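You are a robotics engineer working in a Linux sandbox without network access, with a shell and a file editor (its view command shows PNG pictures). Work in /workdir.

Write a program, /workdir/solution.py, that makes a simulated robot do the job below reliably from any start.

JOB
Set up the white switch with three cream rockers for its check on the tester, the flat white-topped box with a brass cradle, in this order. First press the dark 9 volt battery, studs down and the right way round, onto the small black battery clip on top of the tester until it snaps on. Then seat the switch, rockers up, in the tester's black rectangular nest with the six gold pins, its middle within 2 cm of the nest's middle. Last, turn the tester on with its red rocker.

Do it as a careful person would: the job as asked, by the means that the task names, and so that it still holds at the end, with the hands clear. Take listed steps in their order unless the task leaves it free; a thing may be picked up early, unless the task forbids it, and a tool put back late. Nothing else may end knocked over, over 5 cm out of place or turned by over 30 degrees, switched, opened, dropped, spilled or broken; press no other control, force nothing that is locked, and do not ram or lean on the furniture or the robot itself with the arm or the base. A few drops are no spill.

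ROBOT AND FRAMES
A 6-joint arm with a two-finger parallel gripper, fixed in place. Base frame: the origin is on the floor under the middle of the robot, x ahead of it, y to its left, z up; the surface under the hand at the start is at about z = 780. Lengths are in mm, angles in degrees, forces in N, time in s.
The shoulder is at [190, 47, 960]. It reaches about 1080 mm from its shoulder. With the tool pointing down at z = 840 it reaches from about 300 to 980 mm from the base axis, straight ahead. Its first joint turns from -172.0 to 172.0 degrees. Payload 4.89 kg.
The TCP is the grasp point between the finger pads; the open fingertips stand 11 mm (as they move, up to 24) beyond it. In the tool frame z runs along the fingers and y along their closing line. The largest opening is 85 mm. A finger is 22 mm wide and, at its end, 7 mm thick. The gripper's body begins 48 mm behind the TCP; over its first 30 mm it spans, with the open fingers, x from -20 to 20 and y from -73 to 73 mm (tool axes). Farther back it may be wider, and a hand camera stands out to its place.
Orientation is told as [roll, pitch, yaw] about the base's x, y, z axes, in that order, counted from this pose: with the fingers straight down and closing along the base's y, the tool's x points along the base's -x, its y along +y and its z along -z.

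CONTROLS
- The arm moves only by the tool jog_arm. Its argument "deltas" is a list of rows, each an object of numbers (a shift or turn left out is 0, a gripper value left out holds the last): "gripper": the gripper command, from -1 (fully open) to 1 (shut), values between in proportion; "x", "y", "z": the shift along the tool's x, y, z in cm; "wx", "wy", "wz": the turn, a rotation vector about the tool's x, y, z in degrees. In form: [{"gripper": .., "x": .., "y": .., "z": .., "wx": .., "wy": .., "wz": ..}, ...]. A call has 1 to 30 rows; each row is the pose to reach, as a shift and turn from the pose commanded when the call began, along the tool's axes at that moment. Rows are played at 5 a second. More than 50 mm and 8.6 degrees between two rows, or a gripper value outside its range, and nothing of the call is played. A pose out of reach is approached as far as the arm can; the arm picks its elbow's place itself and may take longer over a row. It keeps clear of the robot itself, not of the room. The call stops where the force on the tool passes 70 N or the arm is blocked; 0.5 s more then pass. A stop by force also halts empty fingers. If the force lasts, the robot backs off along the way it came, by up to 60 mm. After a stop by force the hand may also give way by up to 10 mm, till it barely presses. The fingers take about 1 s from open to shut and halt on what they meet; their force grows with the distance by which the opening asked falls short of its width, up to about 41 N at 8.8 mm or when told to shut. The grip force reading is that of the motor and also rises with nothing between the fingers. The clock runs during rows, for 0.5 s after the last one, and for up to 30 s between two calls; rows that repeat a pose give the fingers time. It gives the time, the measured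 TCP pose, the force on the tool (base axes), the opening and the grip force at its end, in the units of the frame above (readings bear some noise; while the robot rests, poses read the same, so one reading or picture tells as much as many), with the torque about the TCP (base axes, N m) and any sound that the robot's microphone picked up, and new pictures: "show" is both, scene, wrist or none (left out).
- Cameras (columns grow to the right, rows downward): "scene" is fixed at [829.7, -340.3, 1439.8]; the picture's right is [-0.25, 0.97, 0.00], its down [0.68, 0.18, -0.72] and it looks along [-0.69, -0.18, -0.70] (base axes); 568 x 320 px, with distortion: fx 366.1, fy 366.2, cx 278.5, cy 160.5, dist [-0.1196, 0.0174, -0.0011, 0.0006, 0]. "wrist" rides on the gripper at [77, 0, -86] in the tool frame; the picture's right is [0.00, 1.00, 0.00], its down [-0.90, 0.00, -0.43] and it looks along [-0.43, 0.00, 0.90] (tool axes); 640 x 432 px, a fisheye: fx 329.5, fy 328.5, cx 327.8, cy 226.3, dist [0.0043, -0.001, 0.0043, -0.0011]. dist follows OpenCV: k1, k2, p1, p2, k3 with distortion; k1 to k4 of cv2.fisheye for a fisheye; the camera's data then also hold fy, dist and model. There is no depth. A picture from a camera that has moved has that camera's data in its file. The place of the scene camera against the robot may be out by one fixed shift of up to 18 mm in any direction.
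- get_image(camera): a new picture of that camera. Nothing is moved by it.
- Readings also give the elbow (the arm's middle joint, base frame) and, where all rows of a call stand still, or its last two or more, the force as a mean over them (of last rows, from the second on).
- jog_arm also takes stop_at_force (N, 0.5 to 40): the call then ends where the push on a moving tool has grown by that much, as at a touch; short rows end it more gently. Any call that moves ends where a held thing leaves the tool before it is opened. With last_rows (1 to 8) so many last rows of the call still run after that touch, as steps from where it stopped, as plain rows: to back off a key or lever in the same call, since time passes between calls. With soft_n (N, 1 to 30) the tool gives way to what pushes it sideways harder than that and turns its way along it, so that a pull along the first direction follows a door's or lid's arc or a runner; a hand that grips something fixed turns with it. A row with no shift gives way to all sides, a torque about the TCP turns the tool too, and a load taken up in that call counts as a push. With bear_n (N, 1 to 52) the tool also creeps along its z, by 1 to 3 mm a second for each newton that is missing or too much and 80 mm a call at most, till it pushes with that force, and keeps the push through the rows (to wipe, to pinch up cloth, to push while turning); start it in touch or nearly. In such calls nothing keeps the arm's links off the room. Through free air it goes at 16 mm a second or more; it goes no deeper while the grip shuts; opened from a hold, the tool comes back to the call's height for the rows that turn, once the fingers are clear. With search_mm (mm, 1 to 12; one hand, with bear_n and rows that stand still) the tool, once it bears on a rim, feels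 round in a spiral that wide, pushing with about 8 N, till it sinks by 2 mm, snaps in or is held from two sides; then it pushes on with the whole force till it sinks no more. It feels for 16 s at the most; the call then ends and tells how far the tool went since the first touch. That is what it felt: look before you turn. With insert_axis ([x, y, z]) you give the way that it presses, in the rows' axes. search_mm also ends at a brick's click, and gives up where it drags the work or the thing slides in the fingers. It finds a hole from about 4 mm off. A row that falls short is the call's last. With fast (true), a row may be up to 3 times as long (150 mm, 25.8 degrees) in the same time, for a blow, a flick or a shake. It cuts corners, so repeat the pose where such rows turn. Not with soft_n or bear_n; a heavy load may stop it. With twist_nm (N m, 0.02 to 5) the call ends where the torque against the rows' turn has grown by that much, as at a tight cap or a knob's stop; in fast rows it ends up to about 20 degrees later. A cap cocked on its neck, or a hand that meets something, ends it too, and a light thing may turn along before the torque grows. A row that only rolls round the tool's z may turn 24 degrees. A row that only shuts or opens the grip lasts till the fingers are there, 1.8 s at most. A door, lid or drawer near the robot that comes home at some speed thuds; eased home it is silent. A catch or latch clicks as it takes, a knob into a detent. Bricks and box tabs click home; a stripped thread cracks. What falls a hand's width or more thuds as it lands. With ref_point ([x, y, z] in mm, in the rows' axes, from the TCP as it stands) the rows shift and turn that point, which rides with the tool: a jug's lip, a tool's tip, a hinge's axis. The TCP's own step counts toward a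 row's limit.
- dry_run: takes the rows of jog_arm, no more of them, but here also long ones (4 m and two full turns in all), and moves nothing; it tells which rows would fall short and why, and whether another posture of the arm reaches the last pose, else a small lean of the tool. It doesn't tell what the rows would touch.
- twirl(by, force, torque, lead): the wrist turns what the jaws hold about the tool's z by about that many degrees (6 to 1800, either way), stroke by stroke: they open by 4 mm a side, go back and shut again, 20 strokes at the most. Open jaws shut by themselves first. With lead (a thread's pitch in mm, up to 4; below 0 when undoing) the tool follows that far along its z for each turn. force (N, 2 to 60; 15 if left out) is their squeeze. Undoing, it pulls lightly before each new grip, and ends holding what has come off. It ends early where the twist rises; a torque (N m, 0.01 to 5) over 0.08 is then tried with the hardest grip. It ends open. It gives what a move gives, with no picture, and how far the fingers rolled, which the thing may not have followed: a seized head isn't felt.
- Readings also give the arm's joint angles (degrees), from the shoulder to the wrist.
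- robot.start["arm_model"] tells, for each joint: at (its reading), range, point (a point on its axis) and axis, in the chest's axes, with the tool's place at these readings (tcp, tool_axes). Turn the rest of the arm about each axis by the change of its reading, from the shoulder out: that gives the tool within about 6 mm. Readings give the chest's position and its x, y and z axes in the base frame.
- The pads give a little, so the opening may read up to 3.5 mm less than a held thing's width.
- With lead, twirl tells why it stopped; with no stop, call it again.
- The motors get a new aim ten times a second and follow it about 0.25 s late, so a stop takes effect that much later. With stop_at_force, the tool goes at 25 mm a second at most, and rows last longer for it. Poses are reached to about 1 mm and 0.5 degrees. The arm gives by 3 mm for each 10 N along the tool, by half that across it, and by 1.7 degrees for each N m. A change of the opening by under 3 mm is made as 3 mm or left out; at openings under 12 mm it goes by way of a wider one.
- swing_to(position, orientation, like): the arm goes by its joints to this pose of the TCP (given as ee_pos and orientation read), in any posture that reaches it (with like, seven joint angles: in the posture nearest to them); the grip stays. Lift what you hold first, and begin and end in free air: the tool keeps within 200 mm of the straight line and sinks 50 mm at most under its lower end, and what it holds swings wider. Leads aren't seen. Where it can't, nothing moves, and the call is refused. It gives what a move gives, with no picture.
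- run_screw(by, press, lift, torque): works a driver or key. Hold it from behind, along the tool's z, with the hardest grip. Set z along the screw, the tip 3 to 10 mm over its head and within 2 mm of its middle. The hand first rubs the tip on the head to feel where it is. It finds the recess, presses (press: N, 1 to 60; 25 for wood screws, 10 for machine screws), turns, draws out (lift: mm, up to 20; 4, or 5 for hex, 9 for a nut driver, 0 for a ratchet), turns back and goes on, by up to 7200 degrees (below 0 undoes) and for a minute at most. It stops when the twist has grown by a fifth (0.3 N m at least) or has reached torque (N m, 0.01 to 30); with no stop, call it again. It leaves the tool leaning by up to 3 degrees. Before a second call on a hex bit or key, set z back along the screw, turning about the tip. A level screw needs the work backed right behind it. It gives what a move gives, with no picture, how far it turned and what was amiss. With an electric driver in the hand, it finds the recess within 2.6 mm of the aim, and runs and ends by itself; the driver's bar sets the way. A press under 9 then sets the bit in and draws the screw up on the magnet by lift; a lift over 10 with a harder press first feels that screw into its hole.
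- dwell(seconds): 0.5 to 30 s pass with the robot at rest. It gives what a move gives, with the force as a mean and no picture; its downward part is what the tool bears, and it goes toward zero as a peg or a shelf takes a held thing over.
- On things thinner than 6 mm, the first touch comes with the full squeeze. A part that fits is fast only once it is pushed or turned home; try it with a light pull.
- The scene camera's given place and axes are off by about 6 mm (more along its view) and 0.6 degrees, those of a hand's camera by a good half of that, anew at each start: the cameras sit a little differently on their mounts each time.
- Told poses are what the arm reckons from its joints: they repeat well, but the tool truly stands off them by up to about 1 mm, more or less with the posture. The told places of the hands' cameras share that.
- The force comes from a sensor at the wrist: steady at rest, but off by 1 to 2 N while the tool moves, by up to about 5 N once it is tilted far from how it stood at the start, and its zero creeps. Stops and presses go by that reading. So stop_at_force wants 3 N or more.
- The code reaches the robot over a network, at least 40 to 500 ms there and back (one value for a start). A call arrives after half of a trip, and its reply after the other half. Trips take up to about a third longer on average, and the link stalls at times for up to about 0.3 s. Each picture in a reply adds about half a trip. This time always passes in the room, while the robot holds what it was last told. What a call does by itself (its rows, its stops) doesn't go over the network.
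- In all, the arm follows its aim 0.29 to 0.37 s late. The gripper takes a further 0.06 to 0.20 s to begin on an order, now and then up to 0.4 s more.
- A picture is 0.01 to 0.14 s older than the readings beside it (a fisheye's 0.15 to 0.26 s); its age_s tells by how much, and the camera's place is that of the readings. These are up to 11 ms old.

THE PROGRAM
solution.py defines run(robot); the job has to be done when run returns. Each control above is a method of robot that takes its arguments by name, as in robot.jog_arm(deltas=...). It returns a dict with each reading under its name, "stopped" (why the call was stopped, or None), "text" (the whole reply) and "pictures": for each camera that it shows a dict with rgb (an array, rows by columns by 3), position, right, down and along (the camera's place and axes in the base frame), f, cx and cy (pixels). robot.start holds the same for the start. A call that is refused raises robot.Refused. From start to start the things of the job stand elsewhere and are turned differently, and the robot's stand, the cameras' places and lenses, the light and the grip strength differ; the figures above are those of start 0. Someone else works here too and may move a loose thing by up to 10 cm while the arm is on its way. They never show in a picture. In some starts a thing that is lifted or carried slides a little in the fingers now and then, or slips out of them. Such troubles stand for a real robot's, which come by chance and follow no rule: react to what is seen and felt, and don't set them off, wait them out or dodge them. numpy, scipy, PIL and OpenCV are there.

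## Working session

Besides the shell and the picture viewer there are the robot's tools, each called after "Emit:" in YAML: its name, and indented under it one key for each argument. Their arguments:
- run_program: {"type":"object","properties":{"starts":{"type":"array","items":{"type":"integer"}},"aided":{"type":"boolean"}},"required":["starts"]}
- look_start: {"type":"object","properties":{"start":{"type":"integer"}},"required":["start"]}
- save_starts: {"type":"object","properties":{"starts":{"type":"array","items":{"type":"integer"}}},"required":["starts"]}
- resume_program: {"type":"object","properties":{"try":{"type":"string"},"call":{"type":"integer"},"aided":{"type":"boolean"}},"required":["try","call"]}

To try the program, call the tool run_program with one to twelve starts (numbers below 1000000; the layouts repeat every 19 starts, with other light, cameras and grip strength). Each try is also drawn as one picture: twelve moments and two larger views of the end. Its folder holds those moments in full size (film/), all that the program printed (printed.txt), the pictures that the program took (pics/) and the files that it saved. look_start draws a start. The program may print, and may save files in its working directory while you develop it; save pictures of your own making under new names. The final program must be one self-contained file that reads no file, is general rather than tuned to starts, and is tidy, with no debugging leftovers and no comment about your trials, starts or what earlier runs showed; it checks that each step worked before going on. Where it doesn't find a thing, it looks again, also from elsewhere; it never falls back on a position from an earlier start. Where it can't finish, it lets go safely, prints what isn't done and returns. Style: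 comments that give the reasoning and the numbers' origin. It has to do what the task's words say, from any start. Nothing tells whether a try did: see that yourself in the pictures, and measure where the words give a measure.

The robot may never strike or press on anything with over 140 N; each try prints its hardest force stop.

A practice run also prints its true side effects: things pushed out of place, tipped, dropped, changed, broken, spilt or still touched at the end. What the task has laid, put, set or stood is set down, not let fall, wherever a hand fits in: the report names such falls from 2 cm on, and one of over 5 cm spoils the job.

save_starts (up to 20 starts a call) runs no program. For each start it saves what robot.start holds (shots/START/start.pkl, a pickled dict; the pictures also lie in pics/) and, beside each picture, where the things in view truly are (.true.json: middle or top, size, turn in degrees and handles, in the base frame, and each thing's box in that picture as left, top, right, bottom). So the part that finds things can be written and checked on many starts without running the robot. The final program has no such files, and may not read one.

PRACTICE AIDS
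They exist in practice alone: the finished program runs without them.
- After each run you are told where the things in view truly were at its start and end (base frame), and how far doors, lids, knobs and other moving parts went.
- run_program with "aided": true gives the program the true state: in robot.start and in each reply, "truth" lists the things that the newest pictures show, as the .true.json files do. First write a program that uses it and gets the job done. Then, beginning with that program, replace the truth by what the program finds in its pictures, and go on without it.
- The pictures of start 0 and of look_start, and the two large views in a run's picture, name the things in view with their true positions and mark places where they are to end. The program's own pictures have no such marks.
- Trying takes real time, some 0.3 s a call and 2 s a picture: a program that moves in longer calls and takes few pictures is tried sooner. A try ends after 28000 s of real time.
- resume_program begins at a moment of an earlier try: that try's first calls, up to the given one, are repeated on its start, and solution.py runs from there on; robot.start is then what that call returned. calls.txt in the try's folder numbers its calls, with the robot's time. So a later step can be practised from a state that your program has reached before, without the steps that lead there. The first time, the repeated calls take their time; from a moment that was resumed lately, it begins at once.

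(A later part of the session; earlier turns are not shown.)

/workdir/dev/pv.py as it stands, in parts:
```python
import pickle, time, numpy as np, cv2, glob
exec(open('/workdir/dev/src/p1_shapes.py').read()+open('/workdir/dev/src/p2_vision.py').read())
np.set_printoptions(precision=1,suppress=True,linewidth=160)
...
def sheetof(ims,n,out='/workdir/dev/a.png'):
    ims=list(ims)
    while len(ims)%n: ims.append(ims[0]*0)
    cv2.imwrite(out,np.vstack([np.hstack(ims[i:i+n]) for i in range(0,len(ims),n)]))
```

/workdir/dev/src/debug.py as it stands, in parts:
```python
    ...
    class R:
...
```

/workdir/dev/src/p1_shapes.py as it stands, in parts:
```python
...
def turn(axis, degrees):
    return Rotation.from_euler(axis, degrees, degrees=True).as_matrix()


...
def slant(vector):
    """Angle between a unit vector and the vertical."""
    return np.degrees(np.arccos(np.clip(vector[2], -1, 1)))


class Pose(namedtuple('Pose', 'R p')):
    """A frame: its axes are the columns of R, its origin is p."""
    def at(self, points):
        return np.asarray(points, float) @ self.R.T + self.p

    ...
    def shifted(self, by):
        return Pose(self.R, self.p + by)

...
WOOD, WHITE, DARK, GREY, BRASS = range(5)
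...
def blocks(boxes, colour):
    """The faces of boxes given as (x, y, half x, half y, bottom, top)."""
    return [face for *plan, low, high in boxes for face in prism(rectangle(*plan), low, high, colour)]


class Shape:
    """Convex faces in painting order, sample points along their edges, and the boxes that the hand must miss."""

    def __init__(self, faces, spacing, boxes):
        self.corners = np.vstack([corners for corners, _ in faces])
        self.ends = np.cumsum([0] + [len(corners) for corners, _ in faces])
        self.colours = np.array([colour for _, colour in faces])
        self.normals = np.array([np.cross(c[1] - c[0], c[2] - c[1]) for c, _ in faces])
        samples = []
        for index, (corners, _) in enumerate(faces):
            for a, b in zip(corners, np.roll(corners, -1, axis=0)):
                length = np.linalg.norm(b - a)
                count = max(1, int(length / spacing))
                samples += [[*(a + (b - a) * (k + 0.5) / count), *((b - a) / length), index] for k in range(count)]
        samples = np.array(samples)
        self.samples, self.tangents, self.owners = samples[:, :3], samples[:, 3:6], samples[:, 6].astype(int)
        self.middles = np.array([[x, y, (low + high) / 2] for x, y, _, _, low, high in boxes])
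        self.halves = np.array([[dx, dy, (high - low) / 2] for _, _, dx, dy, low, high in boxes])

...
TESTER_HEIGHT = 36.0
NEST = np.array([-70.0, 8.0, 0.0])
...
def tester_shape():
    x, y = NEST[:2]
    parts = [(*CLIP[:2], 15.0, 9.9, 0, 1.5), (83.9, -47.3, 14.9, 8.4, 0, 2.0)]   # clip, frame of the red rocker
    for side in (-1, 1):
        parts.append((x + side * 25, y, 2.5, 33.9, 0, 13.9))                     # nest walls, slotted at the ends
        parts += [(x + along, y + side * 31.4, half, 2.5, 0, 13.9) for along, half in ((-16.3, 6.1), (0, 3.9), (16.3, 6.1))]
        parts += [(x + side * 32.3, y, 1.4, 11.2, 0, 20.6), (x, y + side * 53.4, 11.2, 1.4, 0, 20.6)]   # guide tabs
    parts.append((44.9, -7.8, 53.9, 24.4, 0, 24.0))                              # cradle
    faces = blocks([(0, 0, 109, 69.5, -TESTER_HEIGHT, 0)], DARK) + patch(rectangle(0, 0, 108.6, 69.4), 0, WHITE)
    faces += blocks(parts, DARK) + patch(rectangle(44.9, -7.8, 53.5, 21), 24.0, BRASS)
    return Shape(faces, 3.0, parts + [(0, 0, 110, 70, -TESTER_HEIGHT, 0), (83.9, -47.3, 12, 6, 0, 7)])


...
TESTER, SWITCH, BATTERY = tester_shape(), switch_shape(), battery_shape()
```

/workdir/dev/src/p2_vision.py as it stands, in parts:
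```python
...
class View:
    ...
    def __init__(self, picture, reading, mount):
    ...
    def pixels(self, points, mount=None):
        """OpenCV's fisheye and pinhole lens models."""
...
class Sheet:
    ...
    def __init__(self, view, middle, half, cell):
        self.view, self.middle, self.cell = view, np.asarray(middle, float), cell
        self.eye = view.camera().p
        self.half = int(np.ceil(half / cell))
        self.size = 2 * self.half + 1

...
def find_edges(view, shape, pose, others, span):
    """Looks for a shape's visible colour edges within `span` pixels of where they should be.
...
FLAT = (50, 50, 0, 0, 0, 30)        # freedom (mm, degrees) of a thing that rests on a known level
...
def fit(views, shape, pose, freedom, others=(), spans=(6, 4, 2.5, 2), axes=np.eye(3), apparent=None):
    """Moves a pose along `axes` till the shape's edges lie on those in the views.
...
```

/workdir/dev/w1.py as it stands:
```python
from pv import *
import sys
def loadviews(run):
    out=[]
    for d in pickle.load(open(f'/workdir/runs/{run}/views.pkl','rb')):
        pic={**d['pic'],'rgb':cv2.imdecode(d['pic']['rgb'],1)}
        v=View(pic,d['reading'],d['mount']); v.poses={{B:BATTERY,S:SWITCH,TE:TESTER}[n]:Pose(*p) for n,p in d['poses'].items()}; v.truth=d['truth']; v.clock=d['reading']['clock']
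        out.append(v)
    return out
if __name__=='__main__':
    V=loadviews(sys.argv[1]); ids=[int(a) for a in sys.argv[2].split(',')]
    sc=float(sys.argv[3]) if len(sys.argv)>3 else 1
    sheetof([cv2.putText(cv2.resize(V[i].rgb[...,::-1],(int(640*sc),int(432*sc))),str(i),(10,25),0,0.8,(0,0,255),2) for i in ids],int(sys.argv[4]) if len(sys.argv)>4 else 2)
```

View /workdir/dev/a.png

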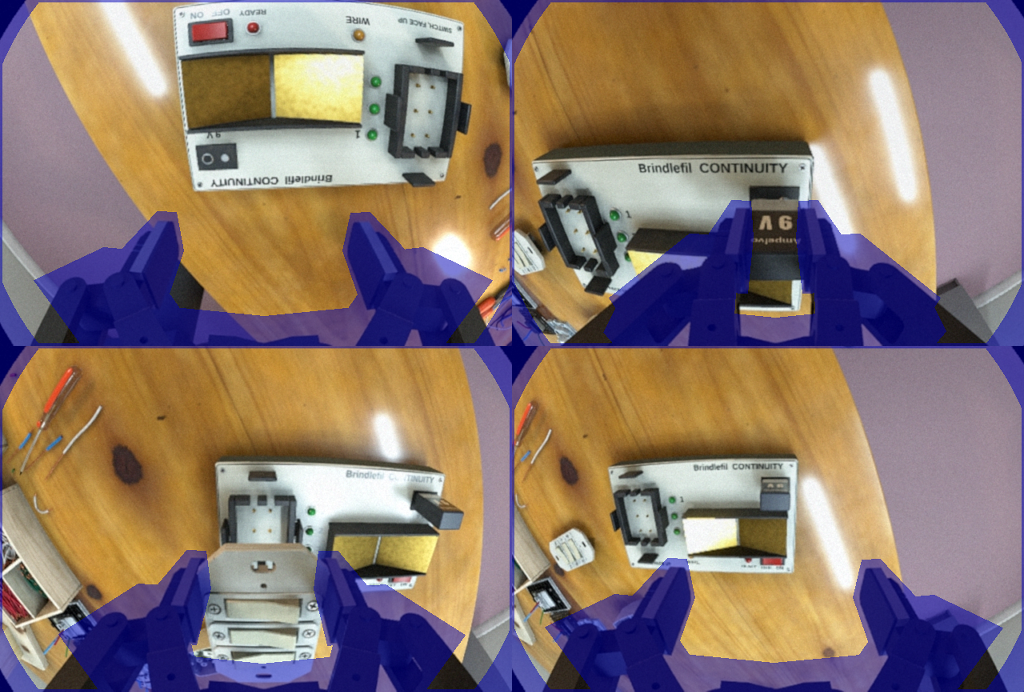

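```bash
cd /workdir/dev && cat > w4.py <<'EOF'
from w1 import *
V=loadviews('013_start1')
held=Pose(turn('z',90)@turn('x',180),np.array([-25.7,0,2.3]))
ims=[]
for i in (24,47):
    v=V[i]; h=held if i<40 else held.shifted([52.2,0,0]); p=v.tool@h
    o=[(SWITCH,p),(BATTERY,v.poses[BATTERY])]
    r=fit([v],TESTER,v.poses[TESTER],FLAT,o)
    im=cv2.resize(v.rgb[...,::-1],None,fx=2.2,fy=2.2,interpolation=cv2.INTER_CUBIC)
    u,px,n,off=find_edges(v,TESTER,r[0],o,6)
    for q,nn,k in zip(px,n,off):
        a=tuple(((q+.5)*2.2-.5).round().astype(int)); cv2.circle(im,a,1,(0,255,0) if abs(k)<2 else (0,0,255),-1)
        if np.isfinite(k): cv2.line(im,a,tuple(((q+k*nn+.5)*2.2-.5).round().astype(int)),(255,255,0),1)
    ims.append(im[250:760])
sheetof(ims,1)
EOF
python w4.py
```

```text
(no output)
```

View /workdir/dev/a.png

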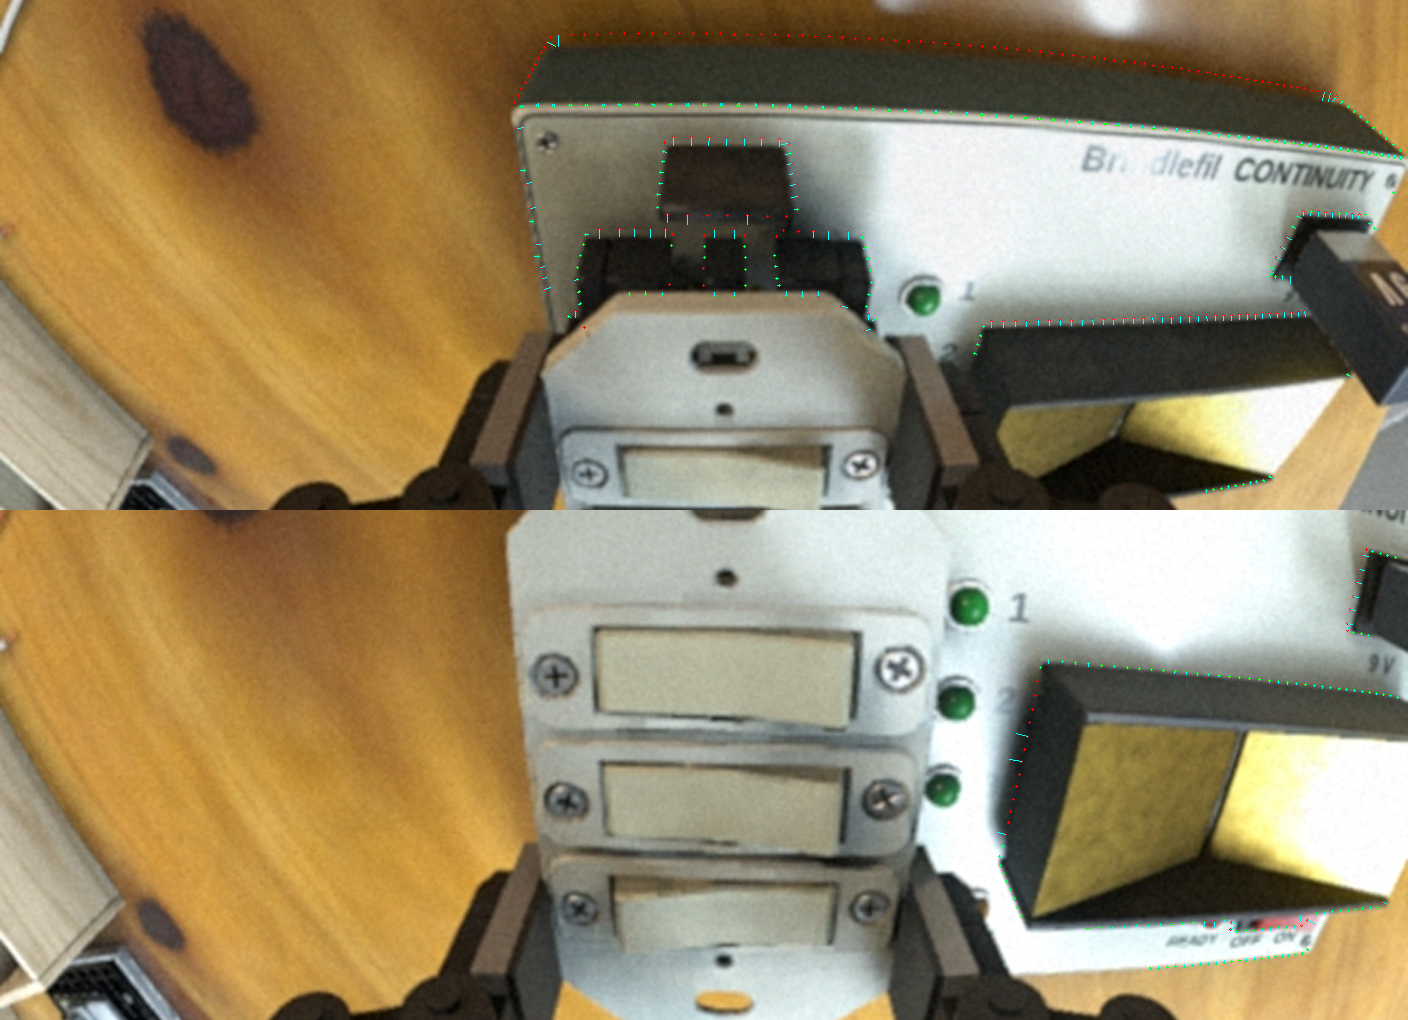

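```bash
cd /workdir/dev && python - <<'EOF'
p='src/p1_shapes.py'; s=open(p).read()
s=s.replace("def __init__(self, faces, spacing, boxes):","def __init__(self, faces, spacing, boxes, shadow_line=-np.inf):")
s=s.replace("""        samples = np.array(samples)
""","""        samples = np.array([sample for sample in samples if sample[2] > shadow_line])
""")
s=s.replace("faces = blocks([(0, 0, 109, 69.5, -TESTER_HEIGHT, 0)], DARK)","faces = blocks([(0, 0, 109, 69.5, -34, 0)], DARK)")
s=s.replace("""    return Shape(faces, 3.0, parts + [(0, 0, 110, 70, -TESTER_HEIGHT, 0), (83.9, -47.3, 12, 6, 0, 7)])""",
"""    boxes = parts + [(0, 0, 110, 70, -TESTER_HEIGHT, 0), (83.9, -47.3, 12, 6, 0, 7)]
    return Shape(faces, 3.0, boxes, shadow_line=-30)        # its lowest edges are lost in its own shadow""")
open(p,'w').write(s)
p='src/p2_vision.py'; s=open(p).read()
s+='''

def follow_pattern(before, after, points, reach):
    """How a patterned thing has slid and tipped between the pads from one view to another.

    `points` lie on the pattern, in the tool's frame. Gives their motion and how well the patterns then agree.
    """
    def pattern(view, local):
        level = np.log(view.rgb.sum(2, dtype=np.float32) + 60)
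        detail = cv2.GaussianBlur(level, (0, 0), 1.6) - cv2.GaussianBlur(level, (0, 0), 4.5)
        detail /= np.sqrt(cv2.GaussianBlur(detail ** 2, (0, 0), 8) + 0.02 ** 2)     # the light changes on the way
        u, v = np.moveaxis(view.pixels(view.tool.at(local)).astype(np.float32), -1, 0)
        return cv2.remap(detail * view.clear, u, v, cv2.INTER_LINEAR)

    wanted = pattern(before, points[None])[0]
    points, wanted = points[np.abs(wanted) > 0.6], wanted[np.abs(wanted) > 0.6]
    if len(points) < 50:
        return Pose(np.eye(3), np.zeros(3)), 0.0
    trials = np.array(list(itertools.product(range(-3, 4), np.arange(-2, reach), np.arange(-24, 25, 1.5))))
    for step in (0.4, 0.15, 0.05, 0):
        turns, shifts = turn('y', trials[:, 2:]), np.insert(trials[:, :2], 1, 0, axis=1)
        seen = pattern(after, points @ turns.transpose(0, 2, 1) + shifts[:, None])
        scores = seen @ wanted / (np.linalg.norm(seen, axis=1) * np.linalg.norm(wanted) + 1e-6)
        best = np.argmax(scores)
        trials = trials[best] + step * np.array(list(itertools.product(range(-3, 4), repeat=3)))
    return Pose(turns[best], shifts[best]), scores[best]
'''
open(p,'w').write(s)
EOF
cat > w5.py <<'EOF'
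from w1 import *
V=loadviews('013_start1')
held=Pose(turn('z',90)@turn('x',180),np.array([-25.7,0,2.3]))
FACE=np.array([(x,y,1.2 if abs(y)<29 else 0) for x in np.arange(-26,26.1,1.3) for y in np.arange(-37,37.1,1.3)])
for ref,ids,h in ((22,range(23,28),held),(46,range(47,52),held.shifted([52.2,0,0]))):
    for i in ids:
        t=time.time(); m,s=follow_pattern(V[ref],V[i],h.at(FACE),18)
        v=V[i]; r=fit([v],TESTER,v.poses[TESTER],FLAT,[(SWITCH,v.tool@h),(BATTERY,v.poses[BATTERY])])
        print(i,np.round(m.p,2).tolist(),round(slant(m.R[:,2]),2),round(s,2),round(time.time()-t,2),r[0].at(NEST),round(r[1],2))
m,s=follow_pattern(V[22],V[46],held.at(FACE),18); print('false',m.p,s)
m,s=follow_pattern(V[22],V[16],held.at(FACE),18); print('false',m.p,s)
EOF
python w5.py; sed -n 70,88p ../runs/013_start1/dbg.txt | cut -c1-200
```

```text
23 [0.05, 0.0, 0.2] 0.0 1.0 0.76 [ 401.6 -649.5  816. ] 0.75
24 [-0.45, 0.0, 0.2] 0.05 0.98 0.4 [ 401.3 -649.5  816. ] 0.55
25 [-0.75, 0.0, 0.7] 0.3 0.98 0.59 [ 401.4 -649.5  816. ] 0.67
26 [-0.6, 0.0, 1.0] 0.4 0.98 0.39 [ 401.2 -649.5  816. ] 0.54
27 [-0.65, 0.0, 0.75] 0.3 0.98 0.4 [ 401.4 -649.5  816. ] 0.69
47 [0.2, 0.0, 0.25] 0.3 0.97 0.34 [ 401.2 -649.9  816. ] 0.83
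48 [0.2, 0.0, 0.2] 0.0 0.97 0.36 [ 401.4 -649.7  816. ] 0.84
49 [0.1, 0.0, 0.2] 0.25 0.97 0.59 [ 401.5 -649.9  816. ] 0.81
50 [0.0, 0.0, -0.15] 0.0 0.97 0.34 [ 401.6 -649.5  816. ] 0.84
51 [0.25, 0.0, 0.0] 0.35 0.96 0.36 [ 401.4 -649.7  816. ] 0.81
false [ 1.8  0.  -3.6] 0.25675476
false [ 2.2  0.  17.4] 0.16151577
226.0   set_on_tester switch <[-25.7   0.    2.3] y90.0 t180.0> <[-70.    8.   23.5] y-0.0 t0.0> -> False  [13.6s]
229.4       jog {'stop_at_force': 4} [378.8, -639.5, 853.6] F [-0.3, 0.1, -1.0] w 57.8  stopped in row 5: the force on the tool changed by as much a 
231.9   put_down -> None  
231.9  move switch -> (False,[ 402.8 -649.7  863.7])  [14.1s]
234.4    track_tester view28 -> True <[ 437.4 -588.5  816. ] y65.9 t0.0> 
243.3      judge [0.23, 0.28, 0.33, 0.2, 0.14, 0.14] None
245.5      judge [0.14, 0.4, 0.12, 0.1, 0.09, 0.4] None
247.9      judge [0.13, 0.11, 0.2, 0.14, 0.0, 0.08] None
247.9   inspect switch [ 402.8 -649.7  863.7] -> None v31 [6.8s]
266.3      judge [0.32, 0.23, 0.11] None
266.3   inspect switch [ 387.5 -824.2  803.5] -> None v33 [4.5s]
318.6      judge [0.2, 0.36, 0.16] None
322.1      judge [0.33, 0.32, 0.26, 0.26] None
322.1   inspect switch [ 565.9 -811.   786.5] -> None v42 [7.7s]
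325.0    track_tester view43 -> True <[ 437.4 -589.3  816. ] y66.0 t0.0> 
333.9      judge [0.48, 0.26, 0.2, 0.31, 0.71, 0.69, 0.7] <[ 400.9 -646.5  846.8] y67.3 t14.2>
333.9   inspect switch [ 372.  -748.9  786.5] -> <[ 400.9 -646.5  846.8] y67.3 t14.2> v44 [6.1s]
333.9  find switch [ 402.8 -649.7  863.7] -> <[ 400.9 -646.5  846.8] y67.3 t14.2> TRUE [403.0, -649.0, 836.0] y-112.0 t14 [811.0, 860.0] [59.4s]
333.9   plan switch -> Plan(w58.0 tcp[  0.  -26.    2.6] a[ 0.  0. -1.] goal<[ 401.7 -650.   839.5] y66.0 t0.0> h880)  
```

```bash
cd /workdir/dev && ls ../runs/011_start8/pics | tail -12 && python - <<'EOF'
from w1 import *
V=loadviews('013_start1'); print(len(V))
import glob
fs=sorted(glob.glob('/workdir/runs/011_start8/pics/*wrist.png'))
ims=[cv2.imread(f) for f in fs[-2:]]
for i in (54,len(V)-1):
    v=V[i]; u,w=v.pixels(v.poses[TESTER].at([60,-47,0])).astype(int)
    im=cv2.copyMakeBorder(v.rgb[...,::-1],200,200,200,200,0)[w+200-72:w+200+72,u+200-107:u+200+107]
    ims.append(cv2.resize(im,(640,432),interpolation=cv2.INTER_CUBIC))
sheetof(ims,2)
EOF
```

```text
047_wrist.json
047_wrist.png
049_wrist.json
049_wrist.png
052_scene.json
052_scene.png
57
```

View /workdir/dev/a.png

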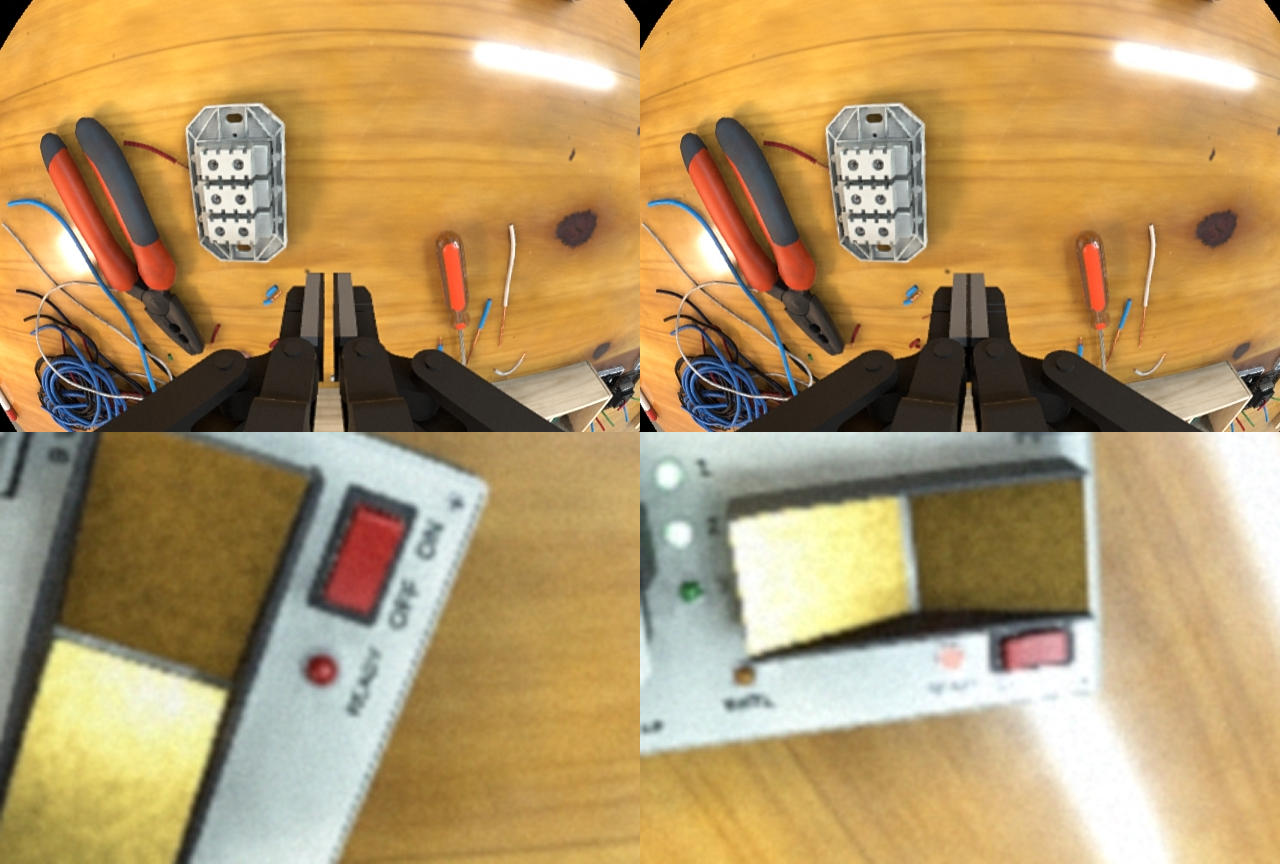

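```bash
cd /workdir/dev && python - <<'EOF'
from w1 import *
V=loadviews('013_start1')
for i in (3,54,56):
    v=V[i]; T=v.poses.get(TESTER) or V[4].poses[TESTER]
    for z in (1,3):
        g=np.array([(x,y,z) for x in np.arange(45,65,.25) for y in np.arange(-58,-38,.25)])
        u,w=v.pixels(T.at(g)).T; c=np.stack([map_coordinates(v.rgb[...,k].astype(float),[w,u],order=1) for k in range(3)],1)
        red=np.clip(c[:,0]-c[:,1]-20,0,None); m=(g*red[:,None]).sum(0)/red.sum(); print(i,z,m,c[np.linalg.norm(g-m,axis=1)<1.5].mean(0),c[np.abs(np.linalg.norm(g-m,axis=1)-7)<1].mean(0))
EOF
```

```text
3 1 [ 56.4 -48.6   1. ] [171.5  79.4  77. ] [186.8 204.1 204.9]
3 3 [ 56.3 -48.3   3. ] [171.4  79.3  77. ] [187.2 204.6 205.4]
54 1 [ 55.4 -48.6   1. ] [160.6  72.5  71.8] [183.6 201.5 201.5]
54 3 [ 56.  -48.3   3. ] [160.3  72.3  71.6] [183.7 201.7 201.6]
56 1 [ 55.6 -48.9   1. ] [249.8 202.9 192.7] [225.8 235.1 237.6]
56 3 [ 55.3 -48.1   3. ] [249.9 202.9 192.7] [225.6 234.9 237.5]
```

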